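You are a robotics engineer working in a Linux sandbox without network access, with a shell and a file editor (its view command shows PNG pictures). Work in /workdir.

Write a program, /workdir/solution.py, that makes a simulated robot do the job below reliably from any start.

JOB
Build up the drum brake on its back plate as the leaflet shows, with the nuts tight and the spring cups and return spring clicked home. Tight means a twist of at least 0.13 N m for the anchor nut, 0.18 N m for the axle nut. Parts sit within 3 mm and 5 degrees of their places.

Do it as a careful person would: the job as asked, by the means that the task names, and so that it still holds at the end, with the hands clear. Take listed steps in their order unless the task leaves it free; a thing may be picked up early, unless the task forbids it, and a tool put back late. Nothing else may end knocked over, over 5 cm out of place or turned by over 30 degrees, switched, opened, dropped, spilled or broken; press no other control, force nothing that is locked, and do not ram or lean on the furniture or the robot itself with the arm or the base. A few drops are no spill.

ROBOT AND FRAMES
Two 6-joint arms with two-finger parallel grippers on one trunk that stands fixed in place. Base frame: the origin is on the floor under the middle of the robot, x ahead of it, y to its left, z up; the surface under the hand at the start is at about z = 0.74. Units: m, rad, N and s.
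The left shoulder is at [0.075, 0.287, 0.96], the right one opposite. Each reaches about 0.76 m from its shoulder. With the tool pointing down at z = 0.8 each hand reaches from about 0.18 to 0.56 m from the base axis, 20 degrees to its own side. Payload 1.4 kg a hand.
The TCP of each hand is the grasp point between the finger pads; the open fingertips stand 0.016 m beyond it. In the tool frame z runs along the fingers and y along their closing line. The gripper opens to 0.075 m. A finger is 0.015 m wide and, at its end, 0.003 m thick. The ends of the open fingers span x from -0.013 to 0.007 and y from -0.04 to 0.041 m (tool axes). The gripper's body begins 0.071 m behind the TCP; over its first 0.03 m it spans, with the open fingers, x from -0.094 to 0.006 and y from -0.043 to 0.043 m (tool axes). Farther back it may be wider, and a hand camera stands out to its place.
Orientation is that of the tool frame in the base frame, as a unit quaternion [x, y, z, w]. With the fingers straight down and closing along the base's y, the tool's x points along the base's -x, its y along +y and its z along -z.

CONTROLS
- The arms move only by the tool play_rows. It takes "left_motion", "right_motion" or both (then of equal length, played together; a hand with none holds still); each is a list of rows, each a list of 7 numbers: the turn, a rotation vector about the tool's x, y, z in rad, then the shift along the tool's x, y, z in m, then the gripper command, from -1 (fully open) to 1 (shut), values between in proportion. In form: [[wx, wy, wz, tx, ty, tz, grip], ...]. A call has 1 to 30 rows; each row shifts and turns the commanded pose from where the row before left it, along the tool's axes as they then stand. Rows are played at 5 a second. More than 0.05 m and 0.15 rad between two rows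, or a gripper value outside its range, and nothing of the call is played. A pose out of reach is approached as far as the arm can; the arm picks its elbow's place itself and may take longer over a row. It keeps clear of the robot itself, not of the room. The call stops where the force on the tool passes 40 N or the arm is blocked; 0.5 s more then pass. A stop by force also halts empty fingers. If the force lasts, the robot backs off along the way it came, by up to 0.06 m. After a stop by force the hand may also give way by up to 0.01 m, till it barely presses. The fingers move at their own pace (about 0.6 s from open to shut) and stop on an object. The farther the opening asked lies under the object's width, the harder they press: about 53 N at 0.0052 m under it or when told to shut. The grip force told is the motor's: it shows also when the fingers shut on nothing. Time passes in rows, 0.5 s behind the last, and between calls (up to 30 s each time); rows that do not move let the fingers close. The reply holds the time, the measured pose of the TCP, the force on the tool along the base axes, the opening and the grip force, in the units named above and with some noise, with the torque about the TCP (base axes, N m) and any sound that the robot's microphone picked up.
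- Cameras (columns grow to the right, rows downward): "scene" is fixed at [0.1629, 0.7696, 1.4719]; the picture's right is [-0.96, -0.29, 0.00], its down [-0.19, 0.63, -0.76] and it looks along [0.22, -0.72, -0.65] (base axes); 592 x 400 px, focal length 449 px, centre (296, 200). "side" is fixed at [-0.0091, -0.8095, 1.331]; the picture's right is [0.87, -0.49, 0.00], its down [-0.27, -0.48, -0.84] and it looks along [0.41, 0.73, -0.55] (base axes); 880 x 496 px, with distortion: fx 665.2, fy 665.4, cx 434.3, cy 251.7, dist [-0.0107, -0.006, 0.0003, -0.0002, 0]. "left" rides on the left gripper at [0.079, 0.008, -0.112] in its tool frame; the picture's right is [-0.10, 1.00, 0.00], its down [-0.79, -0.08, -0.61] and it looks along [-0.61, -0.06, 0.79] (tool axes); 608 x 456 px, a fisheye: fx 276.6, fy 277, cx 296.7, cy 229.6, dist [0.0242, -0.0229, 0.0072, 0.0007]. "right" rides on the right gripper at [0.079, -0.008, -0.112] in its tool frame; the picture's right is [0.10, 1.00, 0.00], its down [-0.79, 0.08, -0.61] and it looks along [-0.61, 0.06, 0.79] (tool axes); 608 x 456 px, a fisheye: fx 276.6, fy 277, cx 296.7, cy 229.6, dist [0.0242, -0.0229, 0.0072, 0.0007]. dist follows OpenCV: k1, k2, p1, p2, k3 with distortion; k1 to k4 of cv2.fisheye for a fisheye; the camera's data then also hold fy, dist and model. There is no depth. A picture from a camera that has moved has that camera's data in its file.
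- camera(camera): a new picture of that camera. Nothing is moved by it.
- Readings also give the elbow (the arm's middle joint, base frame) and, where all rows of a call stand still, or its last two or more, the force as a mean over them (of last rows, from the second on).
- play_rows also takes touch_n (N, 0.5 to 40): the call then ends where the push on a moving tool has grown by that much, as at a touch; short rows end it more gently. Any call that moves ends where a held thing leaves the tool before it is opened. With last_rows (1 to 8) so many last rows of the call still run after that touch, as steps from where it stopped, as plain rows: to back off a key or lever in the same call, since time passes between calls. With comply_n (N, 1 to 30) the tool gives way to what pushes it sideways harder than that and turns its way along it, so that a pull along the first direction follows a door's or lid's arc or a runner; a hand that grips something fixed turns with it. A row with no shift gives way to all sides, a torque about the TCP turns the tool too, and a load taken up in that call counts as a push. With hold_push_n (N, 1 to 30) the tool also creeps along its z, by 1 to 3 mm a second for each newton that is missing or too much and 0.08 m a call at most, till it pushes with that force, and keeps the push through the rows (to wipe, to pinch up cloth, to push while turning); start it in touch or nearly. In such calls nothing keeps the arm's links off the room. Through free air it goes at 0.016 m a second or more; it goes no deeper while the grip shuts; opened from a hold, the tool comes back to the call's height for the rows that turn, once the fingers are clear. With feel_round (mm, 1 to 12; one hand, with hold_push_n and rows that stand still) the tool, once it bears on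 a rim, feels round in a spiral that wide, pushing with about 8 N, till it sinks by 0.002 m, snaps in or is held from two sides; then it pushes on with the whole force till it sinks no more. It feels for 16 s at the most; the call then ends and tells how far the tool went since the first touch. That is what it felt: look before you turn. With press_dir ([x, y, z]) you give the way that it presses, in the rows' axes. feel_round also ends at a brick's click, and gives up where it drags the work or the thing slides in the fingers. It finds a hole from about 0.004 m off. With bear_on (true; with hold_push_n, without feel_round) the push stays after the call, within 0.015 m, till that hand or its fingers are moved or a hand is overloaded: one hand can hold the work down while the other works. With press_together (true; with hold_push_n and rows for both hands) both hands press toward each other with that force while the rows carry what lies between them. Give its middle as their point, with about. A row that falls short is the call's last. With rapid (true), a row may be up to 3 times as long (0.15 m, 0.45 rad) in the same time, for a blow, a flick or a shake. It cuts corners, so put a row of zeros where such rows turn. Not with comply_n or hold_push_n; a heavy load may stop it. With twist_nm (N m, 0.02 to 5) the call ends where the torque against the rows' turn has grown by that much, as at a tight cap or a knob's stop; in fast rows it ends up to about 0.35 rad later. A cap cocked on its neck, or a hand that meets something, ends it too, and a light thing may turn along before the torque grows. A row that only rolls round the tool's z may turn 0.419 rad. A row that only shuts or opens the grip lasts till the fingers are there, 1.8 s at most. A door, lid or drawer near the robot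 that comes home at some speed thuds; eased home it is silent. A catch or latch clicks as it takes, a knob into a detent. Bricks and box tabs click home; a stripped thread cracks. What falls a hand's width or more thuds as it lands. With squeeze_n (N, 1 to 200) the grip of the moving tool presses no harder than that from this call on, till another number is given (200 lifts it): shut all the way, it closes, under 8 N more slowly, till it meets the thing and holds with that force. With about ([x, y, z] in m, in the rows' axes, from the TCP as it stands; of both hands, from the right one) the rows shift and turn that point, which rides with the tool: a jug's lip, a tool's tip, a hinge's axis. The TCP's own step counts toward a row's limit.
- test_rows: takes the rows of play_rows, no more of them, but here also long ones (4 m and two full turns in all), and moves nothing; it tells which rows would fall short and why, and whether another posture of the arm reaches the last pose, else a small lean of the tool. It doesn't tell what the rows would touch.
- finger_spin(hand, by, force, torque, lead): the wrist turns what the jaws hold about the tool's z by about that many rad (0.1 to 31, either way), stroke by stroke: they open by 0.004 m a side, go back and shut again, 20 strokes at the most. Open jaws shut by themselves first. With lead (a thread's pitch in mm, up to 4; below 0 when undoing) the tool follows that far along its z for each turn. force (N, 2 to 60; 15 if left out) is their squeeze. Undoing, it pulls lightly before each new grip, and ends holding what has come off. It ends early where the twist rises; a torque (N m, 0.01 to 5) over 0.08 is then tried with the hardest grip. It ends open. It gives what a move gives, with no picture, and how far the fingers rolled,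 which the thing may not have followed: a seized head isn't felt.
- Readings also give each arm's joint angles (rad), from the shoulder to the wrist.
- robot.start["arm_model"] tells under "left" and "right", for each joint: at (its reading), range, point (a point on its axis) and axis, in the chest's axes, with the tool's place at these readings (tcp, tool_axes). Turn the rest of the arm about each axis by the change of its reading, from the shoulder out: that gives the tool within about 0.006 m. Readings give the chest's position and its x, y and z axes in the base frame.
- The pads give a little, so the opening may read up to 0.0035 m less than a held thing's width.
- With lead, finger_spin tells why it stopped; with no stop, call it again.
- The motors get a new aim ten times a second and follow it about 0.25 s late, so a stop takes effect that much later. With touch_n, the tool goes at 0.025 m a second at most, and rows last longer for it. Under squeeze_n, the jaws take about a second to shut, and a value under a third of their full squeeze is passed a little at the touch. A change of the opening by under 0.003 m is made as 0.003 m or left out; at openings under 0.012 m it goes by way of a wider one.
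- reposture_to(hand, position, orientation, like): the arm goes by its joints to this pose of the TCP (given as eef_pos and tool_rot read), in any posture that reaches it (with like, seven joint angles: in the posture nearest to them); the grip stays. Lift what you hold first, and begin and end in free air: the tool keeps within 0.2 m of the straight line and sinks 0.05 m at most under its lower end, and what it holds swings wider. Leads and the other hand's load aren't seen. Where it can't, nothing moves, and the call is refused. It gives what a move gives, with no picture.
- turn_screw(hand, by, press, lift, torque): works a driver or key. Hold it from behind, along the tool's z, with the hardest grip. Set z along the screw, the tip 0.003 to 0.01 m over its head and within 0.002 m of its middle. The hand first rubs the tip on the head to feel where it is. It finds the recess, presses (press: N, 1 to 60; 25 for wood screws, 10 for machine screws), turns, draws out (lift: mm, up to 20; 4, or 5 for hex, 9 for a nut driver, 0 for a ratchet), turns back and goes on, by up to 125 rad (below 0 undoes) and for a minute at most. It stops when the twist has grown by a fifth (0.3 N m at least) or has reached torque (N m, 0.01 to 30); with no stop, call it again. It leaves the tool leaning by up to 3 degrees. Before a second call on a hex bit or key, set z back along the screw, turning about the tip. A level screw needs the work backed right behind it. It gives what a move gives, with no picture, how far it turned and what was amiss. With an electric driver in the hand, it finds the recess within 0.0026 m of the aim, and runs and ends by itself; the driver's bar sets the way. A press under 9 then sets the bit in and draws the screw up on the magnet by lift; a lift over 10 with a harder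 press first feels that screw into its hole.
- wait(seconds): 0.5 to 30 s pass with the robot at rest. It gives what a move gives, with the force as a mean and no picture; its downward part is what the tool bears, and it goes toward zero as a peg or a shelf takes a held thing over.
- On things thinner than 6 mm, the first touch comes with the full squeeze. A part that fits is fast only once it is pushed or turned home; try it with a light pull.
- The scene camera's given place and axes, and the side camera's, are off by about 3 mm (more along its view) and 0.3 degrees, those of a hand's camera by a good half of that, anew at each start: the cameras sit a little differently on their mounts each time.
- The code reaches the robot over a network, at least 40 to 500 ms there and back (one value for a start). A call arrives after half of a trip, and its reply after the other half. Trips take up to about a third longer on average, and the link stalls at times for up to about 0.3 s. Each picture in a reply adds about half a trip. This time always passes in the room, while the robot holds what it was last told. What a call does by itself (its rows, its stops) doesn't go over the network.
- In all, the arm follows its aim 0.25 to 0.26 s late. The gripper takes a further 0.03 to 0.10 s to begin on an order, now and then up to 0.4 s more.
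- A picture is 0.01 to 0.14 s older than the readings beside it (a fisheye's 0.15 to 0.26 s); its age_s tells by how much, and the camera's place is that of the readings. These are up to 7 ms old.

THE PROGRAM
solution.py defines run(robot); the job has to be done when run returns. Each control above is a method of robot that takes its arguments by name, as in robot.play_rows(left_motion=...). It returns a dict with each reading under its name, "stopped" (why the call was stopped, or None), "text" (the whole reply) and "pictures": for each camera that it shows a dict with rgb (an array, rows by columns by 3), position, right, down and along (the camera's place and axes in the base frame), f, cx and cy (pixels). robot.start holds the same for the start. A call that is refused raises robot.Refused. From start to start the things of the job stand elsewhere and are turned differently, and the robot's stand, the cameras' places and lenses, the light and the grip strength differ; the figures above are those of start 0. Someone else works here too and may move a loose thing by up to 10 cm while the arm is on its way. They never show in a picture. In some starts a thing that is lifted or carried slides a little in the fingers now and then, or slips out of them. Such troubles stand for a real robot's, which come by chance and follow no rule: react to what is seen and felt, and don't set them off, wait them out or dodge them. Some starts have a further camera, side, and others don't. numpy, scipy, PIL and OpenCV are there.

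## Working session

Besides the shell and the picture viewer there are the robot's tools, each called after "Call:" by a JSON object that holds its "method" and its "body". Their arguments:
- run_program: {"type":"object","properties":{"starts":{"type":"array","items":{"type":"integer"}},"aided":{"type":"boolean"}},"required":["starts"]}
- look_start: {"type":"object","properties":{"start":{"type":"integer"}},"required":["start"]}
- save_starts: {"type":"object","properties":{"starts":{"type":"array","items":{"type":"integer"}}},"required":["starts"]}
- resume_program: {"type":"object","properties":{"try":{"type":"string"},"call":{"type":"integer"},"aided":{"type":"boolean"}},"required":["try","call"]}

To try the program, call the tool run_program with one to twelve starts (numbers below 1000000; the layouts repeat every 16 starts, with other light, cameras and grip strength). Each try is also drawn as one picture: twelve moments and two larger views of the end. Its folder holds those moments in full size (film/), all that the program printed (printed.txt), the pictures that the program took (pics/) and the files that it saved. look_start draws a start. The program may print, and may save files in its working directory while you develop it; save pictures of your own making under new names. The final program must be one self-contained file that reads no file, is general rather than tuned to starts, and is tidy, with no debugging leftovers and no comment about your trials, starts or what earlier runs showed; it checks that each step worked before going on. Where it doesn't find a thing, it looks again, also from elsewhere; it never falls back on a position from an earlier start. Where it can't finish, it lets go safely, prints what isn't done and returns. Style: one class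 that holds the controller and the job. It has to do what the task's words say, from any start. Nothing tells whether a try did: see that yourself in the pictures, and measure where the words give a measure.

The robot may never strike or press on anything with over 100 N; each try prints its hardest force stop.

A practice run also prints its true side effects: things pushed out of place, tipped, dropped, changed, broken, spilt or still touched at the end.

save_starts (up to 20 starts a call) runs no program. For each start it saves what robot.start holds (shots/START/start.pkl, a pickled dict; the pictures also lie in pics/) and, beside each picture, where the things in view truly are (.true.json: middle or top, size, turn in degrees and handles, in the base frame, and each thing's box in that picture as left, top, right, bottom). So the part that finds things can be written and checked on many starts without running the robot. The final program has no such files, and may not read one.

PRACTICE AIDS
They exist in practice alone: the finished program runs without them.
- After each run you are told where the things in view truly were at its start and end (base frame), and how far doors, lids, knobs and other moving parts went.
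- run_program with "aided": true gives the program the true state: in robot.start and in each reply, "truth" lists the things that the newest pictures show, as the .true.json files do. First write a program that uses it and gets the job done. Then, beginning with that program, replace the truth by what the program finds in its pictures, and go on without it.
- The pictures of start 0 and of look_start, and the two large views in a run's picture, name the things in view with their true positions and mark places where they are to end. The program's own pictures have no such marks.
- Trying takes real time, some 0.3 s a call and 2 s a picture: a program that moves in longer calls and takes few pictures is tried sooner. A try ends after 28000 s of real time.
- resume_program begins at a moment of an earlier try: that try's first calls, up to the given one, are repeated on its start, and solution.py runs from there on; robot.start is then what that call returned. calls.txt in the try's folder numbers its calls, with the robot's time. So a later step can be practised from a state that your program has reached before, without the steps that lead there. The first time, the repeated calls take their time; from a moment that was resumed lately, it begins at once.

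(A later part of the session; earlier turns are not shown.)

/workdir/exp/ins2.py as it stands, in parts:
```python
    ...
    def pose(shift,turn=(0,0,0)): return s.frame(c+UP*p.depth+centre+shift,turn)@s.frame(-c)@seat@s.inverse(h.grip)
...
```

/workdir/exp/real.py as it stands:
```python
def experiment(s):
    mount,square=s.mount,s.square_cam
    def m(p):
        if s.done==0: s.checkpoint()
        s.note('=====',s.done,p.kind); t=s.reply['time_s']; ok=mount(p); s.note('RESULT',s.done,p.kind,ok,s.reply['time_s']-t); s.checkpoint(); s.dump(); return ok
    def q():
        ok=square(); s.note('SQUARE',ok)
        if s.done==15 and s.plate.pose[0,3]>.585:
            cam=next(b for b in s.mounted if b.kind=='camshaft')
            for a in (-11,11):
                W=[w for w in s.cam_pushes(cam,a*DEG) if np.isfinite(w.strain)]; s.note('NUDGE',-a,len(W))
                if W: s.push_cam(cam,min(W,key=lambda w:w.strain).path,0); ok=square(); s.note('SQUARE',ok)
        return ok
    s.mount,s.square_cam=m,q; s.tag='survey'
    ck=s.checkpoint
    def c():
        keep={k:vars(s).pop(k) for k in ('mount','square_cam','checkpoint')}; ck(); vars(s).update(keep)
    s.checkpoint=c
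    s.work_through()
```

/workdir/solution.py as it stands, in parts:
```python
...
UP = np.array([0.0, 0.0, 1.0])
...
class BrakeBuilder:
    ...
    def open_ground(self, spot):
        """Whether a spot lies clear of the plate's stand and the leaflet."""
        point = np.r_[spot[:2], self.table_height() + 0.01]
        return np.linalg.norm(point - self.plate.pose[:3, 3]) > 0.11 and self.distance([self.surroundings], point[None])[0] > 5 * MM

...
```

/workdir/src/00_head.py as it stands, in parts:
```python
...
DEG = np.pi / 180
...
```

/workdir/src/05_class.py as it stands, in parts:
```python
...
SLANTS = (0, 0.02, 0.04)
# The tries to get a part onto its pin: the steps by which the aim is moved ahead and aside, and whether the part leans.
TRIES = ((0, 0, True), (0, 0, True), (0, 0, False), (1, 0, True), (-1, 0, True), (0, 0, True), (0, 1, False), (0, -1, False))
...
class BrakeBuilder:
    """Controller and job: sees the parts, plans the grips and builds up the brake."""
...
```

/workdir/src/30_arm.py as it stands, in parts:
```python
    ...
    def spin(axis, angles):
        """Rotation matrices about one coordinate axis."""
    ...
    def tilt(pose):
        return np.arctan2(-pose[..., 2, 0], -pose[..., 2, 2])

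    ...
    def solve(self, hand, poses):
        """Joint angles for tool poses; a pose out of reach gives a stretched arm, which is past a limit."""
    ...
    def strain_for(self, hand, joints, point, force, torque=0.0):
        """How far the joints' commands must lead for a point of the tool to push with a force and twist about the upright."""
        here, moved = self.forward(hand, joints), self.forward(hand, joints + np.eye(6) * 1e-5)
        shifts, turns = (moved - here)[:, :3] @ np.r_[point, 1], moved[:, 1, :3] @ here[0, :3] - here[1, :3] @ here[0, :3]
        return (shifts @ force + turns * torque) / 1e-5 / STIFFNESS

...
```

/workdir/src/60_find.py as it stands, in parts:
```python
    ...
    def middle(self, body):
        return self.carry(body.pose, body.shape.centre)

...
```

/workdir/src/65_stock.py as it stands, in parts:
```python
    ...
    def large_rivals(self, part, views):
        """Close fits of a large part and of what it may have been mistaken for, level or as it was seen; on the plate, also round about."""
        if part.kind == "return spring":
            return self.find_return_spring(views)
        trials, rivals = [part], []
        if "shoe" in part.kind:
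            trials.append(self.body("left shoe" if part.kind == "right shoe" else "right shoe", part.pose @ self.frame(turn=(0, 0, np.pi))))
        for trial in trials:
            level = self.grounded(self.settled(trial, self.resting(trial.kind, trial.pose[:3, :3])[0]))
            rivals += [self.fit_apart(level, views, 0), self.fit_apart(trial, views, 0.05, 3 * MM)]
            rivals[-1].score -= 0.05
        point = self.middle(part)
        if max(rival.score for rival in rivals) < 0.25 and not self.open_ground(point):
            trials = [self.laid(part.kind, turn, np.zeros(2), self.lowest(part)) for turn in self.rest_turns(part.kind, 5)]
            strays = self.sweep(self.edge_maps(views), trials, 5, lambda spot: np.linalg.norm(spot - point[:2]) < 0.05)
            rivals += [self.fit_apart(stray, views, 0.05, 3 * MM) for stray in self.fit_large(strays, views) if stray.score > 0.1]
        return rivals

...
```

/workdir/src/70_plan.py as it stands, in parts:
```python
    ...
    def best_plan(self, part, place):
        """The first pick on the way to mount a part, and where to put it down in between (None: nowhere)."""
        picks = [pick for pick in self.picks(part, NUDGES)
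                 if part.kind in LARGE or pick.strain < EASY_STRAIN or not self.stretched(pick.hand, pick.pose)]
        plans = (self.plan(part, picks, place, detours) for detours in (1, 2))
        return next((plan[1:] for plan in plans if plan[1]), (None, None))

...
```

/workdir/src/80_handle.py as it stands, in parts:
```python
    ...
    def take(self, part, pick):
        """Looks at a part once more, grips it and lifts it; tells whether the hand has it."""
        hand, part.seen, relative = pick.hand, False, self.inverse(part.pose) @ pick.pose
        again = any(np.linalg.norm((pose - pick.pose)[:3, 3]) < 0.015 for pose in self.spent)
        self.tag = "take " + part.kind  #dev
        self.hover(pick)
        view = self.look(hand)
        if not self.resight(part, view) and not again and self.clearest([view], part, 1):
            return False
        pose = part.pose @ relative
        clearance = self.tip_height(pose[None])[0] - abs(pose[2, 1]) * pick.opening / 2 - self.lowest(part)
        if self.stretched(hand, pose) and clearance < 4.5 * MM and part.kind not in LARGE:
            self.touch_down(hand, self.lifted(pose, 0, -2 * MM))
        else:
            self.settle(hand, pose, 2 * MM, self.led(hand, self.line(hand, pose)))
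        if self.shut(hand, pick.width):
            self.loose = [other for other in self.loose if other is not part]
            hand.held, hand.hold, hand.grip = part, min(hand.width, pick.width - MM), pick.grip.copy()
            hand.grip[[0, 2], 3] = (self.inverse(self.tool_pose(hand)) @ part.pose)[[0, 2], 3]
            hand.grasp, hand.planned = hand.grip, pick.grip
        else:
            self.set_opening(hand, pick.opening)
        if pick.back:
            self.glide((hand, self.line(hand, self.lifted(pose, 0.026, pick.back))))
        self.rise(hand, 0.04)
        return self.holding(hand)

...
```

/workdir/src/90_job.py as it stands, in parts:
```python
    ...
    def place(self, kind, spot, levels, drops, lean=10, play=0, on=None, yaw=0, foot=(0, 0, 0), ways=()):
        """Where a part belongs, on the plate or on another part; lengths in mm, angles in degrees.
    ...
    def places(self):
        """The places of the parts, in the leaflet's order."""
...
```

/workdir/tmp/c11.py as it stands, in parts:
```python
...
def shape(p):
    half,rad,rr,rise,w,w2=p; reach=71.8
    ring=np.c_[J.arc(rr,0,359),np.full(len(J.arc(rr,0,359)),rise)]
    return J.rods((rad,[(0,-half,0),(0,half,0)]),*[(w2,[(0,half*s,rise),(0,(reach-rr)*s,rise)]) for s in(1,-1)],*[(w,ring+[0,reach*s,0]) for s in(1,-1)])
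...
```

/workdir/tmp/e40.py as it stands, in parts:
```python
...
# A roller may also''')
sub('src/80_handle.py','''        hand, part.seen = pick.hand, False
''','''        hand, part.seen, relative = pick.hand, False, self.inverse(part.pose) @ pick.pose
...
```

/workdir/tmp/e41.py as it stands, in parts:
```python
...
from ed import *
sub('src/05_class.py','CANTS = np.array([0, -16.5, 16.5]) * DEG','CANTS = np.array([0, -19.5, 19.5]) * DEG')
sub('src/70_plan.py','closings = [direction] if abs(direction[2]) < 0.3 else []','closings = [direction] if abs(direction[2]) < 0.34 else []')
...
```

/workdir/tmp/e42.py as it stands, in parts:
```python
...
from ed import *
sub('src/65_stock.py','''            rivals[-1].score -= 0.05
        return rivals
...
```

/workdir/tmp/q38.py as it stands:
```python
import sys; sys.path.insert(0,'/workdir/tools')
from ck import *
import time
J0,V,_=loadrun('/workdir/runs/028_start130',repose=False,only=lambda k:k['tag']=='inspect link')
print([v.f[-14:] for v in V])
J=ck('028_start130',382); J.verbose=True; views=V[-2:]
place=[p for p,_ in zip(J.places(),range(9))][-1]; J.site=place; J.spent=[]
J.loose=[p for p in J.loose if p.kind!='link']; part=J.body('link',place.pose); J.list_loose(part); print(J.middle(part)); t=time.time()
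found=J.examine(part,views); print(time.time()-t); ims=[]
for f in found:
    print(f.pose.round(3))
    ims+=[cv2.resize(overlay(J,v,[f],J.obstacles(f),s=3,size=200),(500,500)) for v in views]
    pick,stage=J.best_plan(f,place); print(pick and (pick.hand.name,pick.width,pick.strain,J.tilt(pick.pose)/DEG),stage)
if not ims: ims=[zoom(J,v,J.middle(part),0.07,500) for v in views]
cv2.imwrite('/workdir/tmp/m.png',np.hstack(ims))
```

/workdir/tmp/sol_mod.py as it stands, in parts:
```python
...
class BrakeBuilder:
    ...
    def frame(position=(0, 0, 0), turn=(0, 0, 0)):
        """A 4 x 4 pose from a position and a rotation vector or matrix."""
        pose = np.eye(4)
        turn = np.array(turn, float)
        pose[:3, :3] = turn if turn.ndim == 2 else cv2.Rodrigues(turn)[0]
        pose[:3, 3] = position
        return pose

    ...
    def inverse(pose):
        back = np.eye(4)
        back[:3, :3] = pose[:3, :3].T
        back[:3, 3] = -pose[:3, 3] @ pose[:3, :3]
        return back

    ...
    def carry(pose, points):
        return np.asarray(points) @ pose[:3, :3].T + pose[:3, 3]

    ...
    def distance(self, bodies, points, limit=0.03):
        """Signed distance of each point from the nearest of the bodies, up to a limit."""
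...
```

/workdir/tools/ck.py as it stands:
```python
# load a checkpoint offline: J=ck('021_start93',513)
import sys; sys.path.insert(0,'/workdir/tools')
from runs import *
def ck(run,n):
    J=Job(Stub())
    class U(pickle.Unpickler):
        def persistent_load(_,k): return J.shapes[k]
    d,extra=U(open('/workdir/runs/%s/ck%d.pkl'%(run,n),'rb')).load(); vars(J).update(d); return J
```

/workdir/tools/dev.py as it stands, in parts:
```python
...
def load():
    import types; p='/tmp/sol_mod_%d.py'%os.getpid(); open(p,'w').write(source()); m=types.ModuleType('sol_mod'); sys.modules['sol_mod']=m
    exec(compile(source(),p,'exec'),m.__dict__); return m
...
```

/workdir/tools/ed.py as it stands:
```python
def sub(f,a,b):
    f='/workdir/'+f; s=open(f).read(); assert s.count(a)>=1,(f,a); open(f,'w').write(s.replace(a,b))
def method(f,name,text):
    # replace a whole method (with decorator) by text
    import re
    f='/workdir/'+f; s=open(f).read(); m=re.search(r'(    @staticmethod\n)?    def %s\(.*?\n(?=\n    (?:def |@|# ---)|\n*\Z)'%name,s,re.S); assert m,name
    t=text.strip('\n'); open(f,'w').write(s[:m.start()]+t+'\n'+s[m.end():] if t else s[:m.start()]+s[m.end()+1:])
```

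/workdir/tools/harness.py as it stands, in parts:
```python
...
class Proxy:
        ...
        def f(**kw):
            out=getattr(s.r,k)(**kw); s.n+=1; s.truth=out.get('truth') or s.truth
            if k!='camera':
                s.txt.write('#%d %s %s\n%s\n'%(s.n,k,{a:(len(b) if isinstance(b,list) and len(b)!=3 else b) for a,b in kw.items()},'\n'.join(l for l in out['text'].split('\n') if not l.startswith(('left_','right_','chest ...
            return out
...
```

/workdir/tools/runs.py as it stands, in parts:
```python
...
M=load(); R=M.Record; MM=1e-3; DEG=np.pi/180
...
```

```bash
cd /workdir; for s in 13 45 77 29; do grep -E "stock (camshaft|cup|roller|anchor nut|washer) \[0\.4[5-9][0-9]* 0\.[23]|large camshaft" runs/029_start$s/log.txt | cut -d' ' -f1,4- | cut -c1-150 | sort -k7 | head -8; echo; done; for r in 027_start125 028_start141 026_start109; do grep -E "(inspected|stock) camshaft" runs/$r/log.txt | cut -d' ' -f1,4- | cut -c1-130| head -3; done; ls runs/029_start62/pics runs/029_start62/film | tail -24 | tr '\n' ' '
```

```text
50 large camshaft [0.3805 -0.401 0.7629] -0.0206
50 large camshaft [0.3988 -0.3948 0.7592] -0.13
50 large camshaft [0.3806 -0.3926 0.7811] -0.157
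50 large camshaft [0.4067 -0.388 0.7813] -0.167
50 large camshaft [0.529 -0.3981 0.7654] -0.197
50 large camshaft [0.5593 0.3674 0.7631] -0.204
50 large camshaft [0.5289 -0.3993 0.7767] -0.208
50 large camshaft [0.5698 0.3388 0.7645] 0.025

53 large camshaft [0.5335 -0.3992 0.764] -0.136
53 large camshaft [0.4052 -0.3872 0.7822] -0.137
53 large camshaft [0.5301 -0.3925 0.771] -0.159
53 large camshaft [0.382 -0.3937 0.779] -0.183
53 large camshaft [0.5644 0.3656 0.764] -0.189
53 large camshaft [0.1744 0.2056 0.774] 0.0499
53 large camshaft [0.1992 -0.3449 0.7662] 0.116
53 large camshaft [0.3033 0.3934 0.7876] 0.156

57 large camshaft [0.4118 -0.4194 0.7719] -0.0418
57 large camshaft [0.535 -0.401 0.774] -0.134
57 large camshaft [0.3834 -0.394 0.7776] -0.153
57 large camshaft [0.4077 -0.3894 0.7824] -0.161
57 large camshaft [0.5303 -0.3985 0.765] -0.195
57 large camshaft [0.3959 0.2541 0.7714] -0.2
57 large camshaft [0.5633 0.3659 0.7645] -0.202
57 large camshaft [0.5544 -0.3791 0.7685] 0.03

51 large camshaft [0.3923 -0.4106 0.7649] -0.0465
51 large camshaft [0.4071 -0.3884 0.7811] -0.153
51 large camshaft [0.5303 -0.3915 0.7698] -0.17
51 large camshaft [0.3825 -0.3925 0.7775] -0.183
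51 large camshaft [0.5286 -0.3973 0.7646] -0.186
51 large camshaft [0.3562 -0.2624 0.7715] -0.195
51 large camshaft [0.5566 0.3654 0.7648] -0.204
51 large camshaft [0.1965 -0.3462 0.77] 0.0898

52 stock camshaft [0.4817 0.2818 0.7781] 0.376 {'camshaft': 0.57}
261 inspected camshaft [0.4592 0.2646 0.7616] 86 0.501 camshaft/86:0.50 cup/90:0.17 anchor nut/90:0.14
269 inspected camshaft [0.4599 0.2657 0.7612] 86 0.497 camshaft/86:0.50 camshaft/86:0.50 camshaft/88:0.44
52 stock camshaft [0.4817 0.2813 0.7787] 1.53 {'camshaft': 0.59}
261 inspected camshaft [0.4834 0.2805 0.777] 0 0.633 camshaft/0:0.63 camshaft/0:0.63 camshaft/3:0.59
279 inspected camshaft [0.4033 0.0179 0.7641] 0 0.735 camshaft/0:0.73 camshaft/0:0.73 camshaft/2:0.68
55 stock camshaft [0.4816 0.2805 0.7776] 0.931 {'camshaft': 0.56}
271 inspected camshaft [0.463 0.3054 0.7618] 86 0.38 camshaft/86:0.37 camshaft/70:0.30 camshaft/73:0.29
293 inspected camshaft [0.4193 0.0739 0.7495] 86 0.373 camshaft/86:0.37 camshaft/69:0.25 camshaft/73:0.22
054_left.json 054_left.png 062_right.json 062_right.png 065_right.json 065_right.png 069_right.json 069_right.png 072_right.json 072_right.png 076_left.json 076_left.png 078_left.json 078_left.png 081_left.json 081_left.png 096_left.json 096_left.png 098_left.json 098_left.png 115_left.json 115_left.png 117_left.json 117_left.png 
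```

View /workdir/runs/029_start13/film.png

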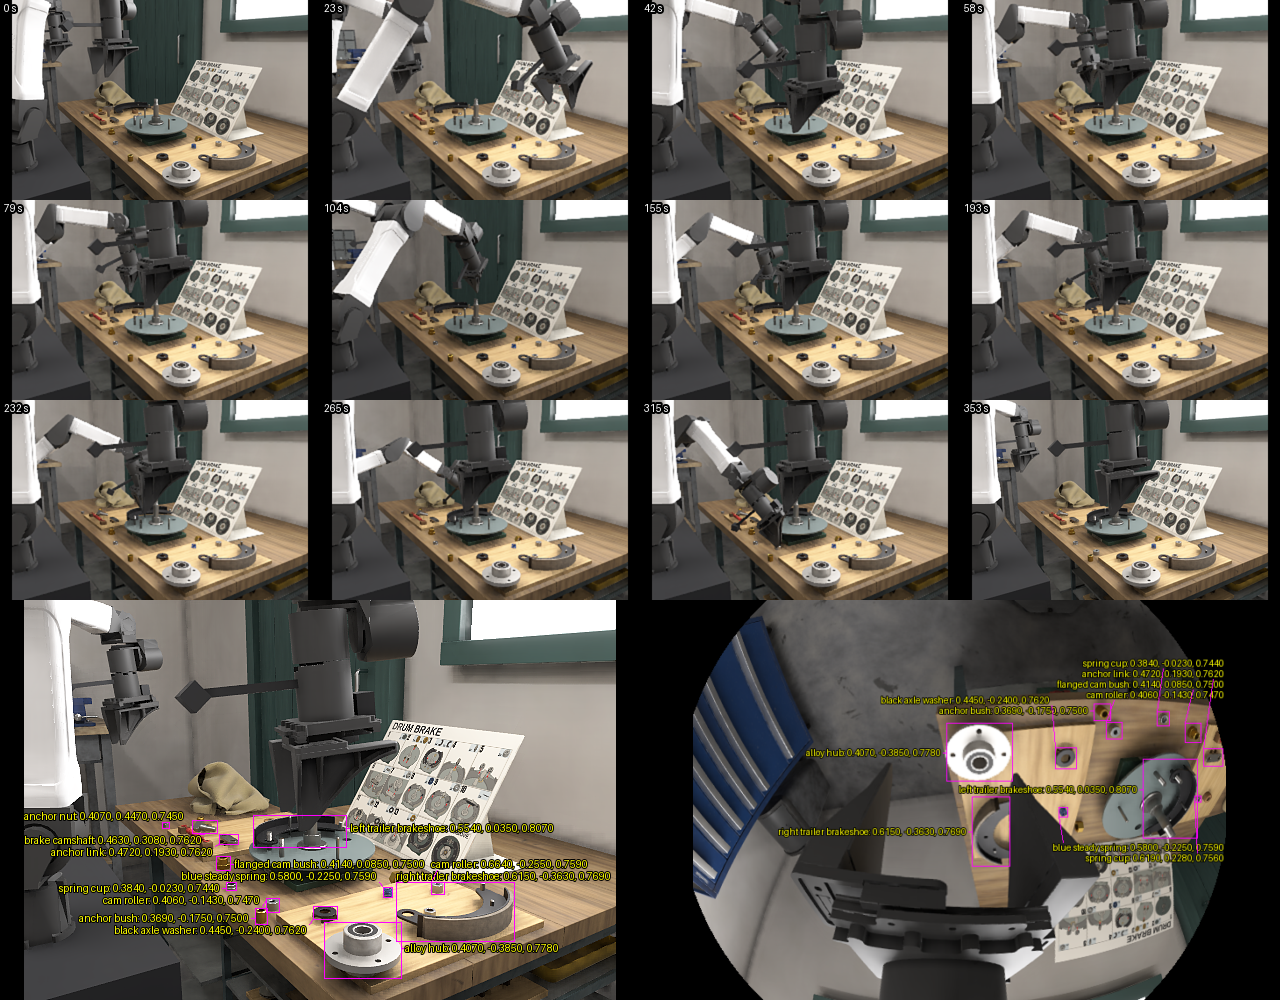

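```bash
cd /workdir; export OMP_NUM_THREADS=1 OPENBLAS_NUM_THREADS=1; cat > tmp/q40.py <<'E'
import sys; sys.path.insert(0,'/workdir/tools')
from ck import *
import glob
seen=set()
for d in sorted(glob.glob('runs/028_*'))+sorted(glob.glob('runs/027_*'))+sorted(glob.glob('runs/026_*')):
    run=d[5:]; L=int(run.split('start')[1])%16
    if L in seen: continue
    n=min(int(f.split('ck')[-1][:-4]) for f in glob.glob(d+'/ck*.pkl'))
    try: J=ck(run,n)
    except Exception as e: continue
    seen.add(L); out=[]
    for part in J.loose:
        if part.score<.25: continue
        pts=J.carry(part.pose,part.shape.balls[:,:3]); r=part.shape.balls[:,3]; others=[b for b in J.loose if b is not part and b.score>.25]
        def room(shift):
            P=pts+shift+M.UP*np.arange(0.004,0.05,0.004)[:,None,None]
            return (J.distance(others,P,0.02)-r).min()
        r0=room(np.zeros(3))
        if r0<0.005:
            near=min(others,key=lambda b:J.distance([b],pts+M.UP*.02,0.05).min())
            out.append('%s vs %s %.1f -> %s'%(part.kind,near.kind,r0*1e3,[round(room(J.spin(2,a*DEG)[:,0]*0.012)*1e3) for a in range(0,360,45)]))
    cam=[b for b in J.loose if b.kind=='camshaft' and b.score>.25]
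    print(L,run,[round(float(c.pose[2,2]),1) for c in cam],out,flush=True)
E
timeout 280 python tmp/q40.py; for d in runs/02[678]_*; do a=$(grep -m1 "stock camshaft" $d/log.txt | awk '{print $9}'); b=$(grep -m1 "inspected camshaft" $d/log.txt | awk '{print $9}'); s=${d##*start}; echo -n "L$((s%16)):$a>$b "; done
```

```text
0 028_start128 [1.0] []
1 028_start129 [1.0] []
2 028_start130 [0.1] []
4 028_start132 [1.0] []
5 028_start133 [1.0] []
6 028_start134 [1.0] []
7 028_start135 [1.0] []
8 028_start136 [1.0] []
9 028_start137 [1.0] []
10 028_start138 [1.0] []
13 028_start141 [1.0] []
14 028_start142 [1.0] []
3 027_start115 [1.0] []
11 027_start123 [1.0] []
12 027_start124 [1.0] ['return spring vs axle nut 1.8 -> [3, 9, 12, 8, 1, -2, -1, 1]', 'axle nut vs return spring -6.0 -> [-5, -6, -5, -6, -5, 1, 5, 1]']
15 027_start127 [1.0] []
L4:0.932>0 L5:0.607>0 L6:0.824>1.48e-06 L7:0.758>86 L8:0>0 L9:0>0 L10:0.34>0 L12:2.2>1.48e-06 L13:0.931>86 L14:1.27>1.21e-06 L0:1.45>0 L1:1.52>1.91e-06 L2:86>86 L3:1.26>1.91e-06 L4:0.658> L5:> L7:0.251>86 L8:0>1.91e-06 L10:0.887>1.71e-06 L11:3.52>1.21e-06 L12:2.71>1.91e-06 L13:0.376>86 L14:0.896>0 L15:1.64>8.54e-07 L0:2.17>0 L1:1.18>1.21e-06 L2:86>86 L4:0.78> L5:0.873>1.71e-06 L6:0.307>1.91e-06 L7:0.75>0 L8:1.48e-06>0 L9:86>2.09e-06 L10:1.28>0 L13:1.53>0 L14:0.603>0 
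```

```bash
cd /workdir; export OMP_NUM_THREADS=1 OPENBLAS_NUM_THREADS=1; cat > tmp/q41.py <<'E'
import sys; sys.path.insert(0,'/workdir/tools')
from ck import *
import glob,collections
W=collections.defaultdict(list)
for d in sorted(glob.glob('runs/028_*')):
    run=d[5:]; n=min(int(f.split('ck')[-1][:-4]) for f in glob.glob(d+'/ck*.pkl')); J=ck(run,n); H={h.name:h for h in J.hands}
    K=pickle.load(open(d+'/state.pkl','rb'))['kept']
    for a,b in zip(K,K[1:]):
        if a['tag'].startswith('take') and b['tag'].startswith('mount') and b['held']:
            h=H[a['hand']]; A,B=a['pose']@J.inverse(h.mount),b['pose']@J.inverse(h.mount); goal=J.frame(M.UP*.014)@A
            dq=J.solve(h,B)-J.solve(h,goal); s=J.strain_for(h,J.solve(h,goal),J.carry(b['grip'],J.shapes[b['held']].centre),-M.UP)
            w=(dq*s/M.PLAY**2).sum()/(s*s/M.PLAY**2).sum(); W[b['held']].append(w)
            if b['held']=='left shoe': print(run,round(J.tilt(A)/DEG),((B-goal)[:3,3]*1e3).round(0),(dq/DEG).round(1),(s/DEG).round(2),round(w,1),((J.carry(B@b['grip'],np.array([-.11,.02,0]))-J.carry(goal@b['grip'],np.array([-.11,.02,0])))*1e3).round(0))
for k,v in W.items(): print(k,len(v),np.median(v).round(1),np.std(v).round(1))
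E
timeout 280 python tmp/q41.py & cat > tmp/q42.py <<'E'
import sys; sys.path.insert(0,'/workdir/tools')
from ck import *
J=ck('028_start132',125); place=[p for p,_ in zip(J.places(),range(3))][-1]; J.site=place; J.spent=[]
part=max([p for p in J.loose if p.kind=='cam bush'],key=lambda p:p.score)
ends = np.array([J.middle(part), J.carry(place.pose, part.shape.centre)])
D=[o for o in J.loose if not o.seen and o is not part and np.linalg.norm(J.middle(o) - ends, axis=1).min() < 0.1]
print('doubts',[(o.kind,J.middle(o).round(3),round(float(o.score),2)) for o in D])
p,s=J.best_plan(part,place); print('with',p and p.strain,s is not None)
J.loose=[o for o in J.loose if o.score>.1]; p,s=J.best_plan(part,place); print('without',p and p.strain,s is not None)
E
timeout 280 python tmp/q42.py; wait
```

```text
028_start128 10 [ -6.   1. -14.] [-0.4  1.3  1.2 -1.  -0.5 -0.7] [ 0.    0.28  0.15 -0.12  0.25 -0.05] 2.2 [ -8.   2. -10.]
028_start129 16 [-12.  -3. -22.] [ 0.3  1.9  0.9  1.  -0.  -0.6] [ 0.    0.36  0.19  0.09  0.13 -0.04] 4.7 [-15.  -2. -14.]
028_start130 10 [ -8.   1. -20.] [-0.5  2.1  0.8 -0.5 -0.7 -0.4] [-0.    0.32  0.16 -0.11  0.25 -0.05] 1.5 [ -9.   1. -14.]
028_start133 15 [-14.  -1. -27.] [-0.1  2.2  2.  -0.5 -0.6 -0.3] [ 0.    0.34  0.19  0.12  0.28 -0.08] 2.1 [-17.  -0. -19.]
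028_start133 40 [-21.  -0. -26.] [-0.5  2.   1.1  2.2 -0.7  0.7] [ 0.    0.33  0.24  0.74  0.23 -0.18] 2.4 [-23.  -2. -15.]
028_start134 10 [ -3.   0. -20.] [-0.4  2.9 -0.5 -0.3 -1.1 -0.6] [-0.    0.3   0.16 -0.09  0.27 -0.05] -0.4 [ -5.   0. -14.]
028_start135 15 [-10.   2. -17.] [-0.3  2.1  0.4  0.6 -0.2 -0.7] [ 0.    0.32  0.21  0.33  0.15 -0.08] 2.4 [-14.   2. -17.]
028_start135 40 [ -1.  -1. -19.] [-0.5  1.1  2.2 -2.9 -1.5  0.4] [ 0.    0.35  0.22  0.41 -0.48  0.2 ] 0.2 [ -2.  -1. -19.]
028_start136 15 [ -9.  -0. -24.] [-0.1  2.6  0.4  0.4 -0.3 -0.6] [-0.    0.34  0.19  0.05  0.28 -0.08] 1.9 [-12.   1. -16.]
028_start137 10 [ -9.   0. -20.] [-0.4  2.1  0.8 -0.1 -0.3 -0.8] [-0.    0.32  0.17 -0.04  0.29 -0.05] 1.9 [-12.   1. -14.]
028_start137 25 [-13.   4.  13.] [ 0.1 -2.4 -0.3  4.7 -1.6 -0.3] [ 0.    0.24  0.18  0.22 -0.26 -0.12] 7.4 [-15.   5.  13.]
028_start138 25 [-21.  -1. -28.] [-0.2  1.6  2.7  0.5 -0.5  0.2] [ 0.    0.38  0.23  0.43  0.24 -0.12] 2.1 [-23.  -1. -19.]
028_start141 25 [-13.  -0. -29.] [-0.4  2.7  0.3  1.2 -0.8 -0.2] [ 0.    0.39  0.22  0.34  0.27 -0.12] 2.0 [-16.  -1. -19.]
028_start142 20 [-10.   0. -27.] [-0.4  2.7  0.7  0.2 -1.  -0.2] [ 0.    0.37  0.22  0.29  0.26 -0.1 ] 0.9 [-12.  -0. -19.]
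028_start142 40 [-16.   3. -32.] [-0.6  3.1  0.5  1.5 -1.  -0.1] [ 0.    0.35  0.25  0.71  0.2  -0.19] 1.9 [-19.   2. -22.]
anchor bush 24 0.6 0.9
cam bush 11 0.6 1.0
left shoe 15 2.0 1.8
right shoe 11 1.4 0.6
camshaft 11 0.8 1.2
roller 22 -0.0 0.7
link 10 0.4 0.9
anchor nut 17 0.8 7.4
steady spring 18 0.8 2.2
cup 17 -0.3 0.7
return spring 11 -0.3 2.8
hub 8 3.5 1.1
washer 8 0.4 1.5
axle nut 8 1.0 1.6
doubts [('camshaft', array([ 0.665, -0.088,  0.816]), 0.08)]
with None False
without 0.0004970795706355577 True
```

```bash
cd /workdir; export OMP_NUM_THREADS=1 OPENBLAS_NUM_THREADS=1; cp -r src tmp/src_bak8; cat > tmp/e43.py <<'E'
import sys; sys.path.insert(0,'/workdir/tools')
from ed import *
sub('src/80_handle.py','''            hand.grasp, hand.planned = hand.grip, pick.grip
''','''            hand.grasp, hand.planned = hand.grip, pick.grip
            if "shoe" in part.kind:
                hand.command = hand.command - self.strain_for(hand, hand.joints, self.carry(hand.grip, part.shape.centre), UP * SHOE_WEIGHT)
''')
sub('src/05_class.py','''# The tries to get''','''# A shoe is lifted with this much lead, in N, or the soft arm would drag it back into its neighbours.
SHOE_WEIGHT = 4.0
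# The tries to get''')
sub('src/65_stock.py','''        if max(rival.score for rival in rivals) < 0.25 and not self.open_ground(point):''','''        if max(rival.score for rival in rivals) < 0.25 < part.odds.get(part.kind, 0) and not self.open_ground(point):''')
E
python tmp/e43.py && python tools/build.py exp/real.py >/dev/null && timeout 100 python tmp/q38.py | tail -7 | head -2; python tools/build.py; cp solution.py tmp/tidy_030.py; grep -n "#dev\|self.note\|self.tag\|self.tr(" solution.py | head; tail -8 solution.py; head -20 solution.py; cat >> solution.py <<'E'


import time as _time
_places, _play, _t0 = BrakeBuilder.places, BrakeBuilder.play, [_time.time()]
BrakeBuilder.places = lambda s: (p for p in _places(s) if "shoe" in p.kind)
def _guard(s, *a, **k):
    if _t0 and _time.time() - _t0[0] > 900:
        _t0.clear()
        raise ValueError("time is up")
    return _play(s, *a, **k)
BrakeBuilder.play = _guard
E
python -c "import ast;ast.parse(open('solution.py').read())"
```

```text
inspected link [ 0.359 -0.012  0.814] 4.41 0.549 link/4:0.24 link/0:0.01 link/0:-0.05
1.9510688781738281
2782 lines
                print("Stopped:", trouble)
                self.take_reply(self.reply, self.hands)
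        undone = [place.kind for place in self.places()][self.done:] + ["camshaft set square"] * (not self.cam_square)
        print("Not done: " + ", ".join(undone) if undone else "The brake is built up.")


def run(robot):
    BrakeBuilder(robot).work_through()
"""Builds up the drum brake on its back plate with two soft arms and their hand cameras."""
import re
from itertools import chain, islice, product
from types import SimpleNamespace as Record

import cv2
import numpy as np
from scipy.spatial.transform import Rotation

MM = 0.001
DEG = np.pi / 180
HANDS = ("left", "right")
SIDE = {"left": -1, "right": 1}
UP = np.array([0.0, 0.0, 1.0])
DOWN = np.diag([-1.0, 1.0, -1.0])

# The arm: joint limits, the dead band that friction gives each joint, and the signs of the dither that beats it.
JOINT_LOW = np.array([-2.583, -1.535, 0.46, -1.535, 0.035, -2.059])
JOINT_HIGH = np.array([3.019, 2.059, 3.054, 1.535, 3.106, 2.059])
JOINT_MIDDLE = np.array([0.3, 0.7, 1.5, 1.0, 1.57, 0.0])
```

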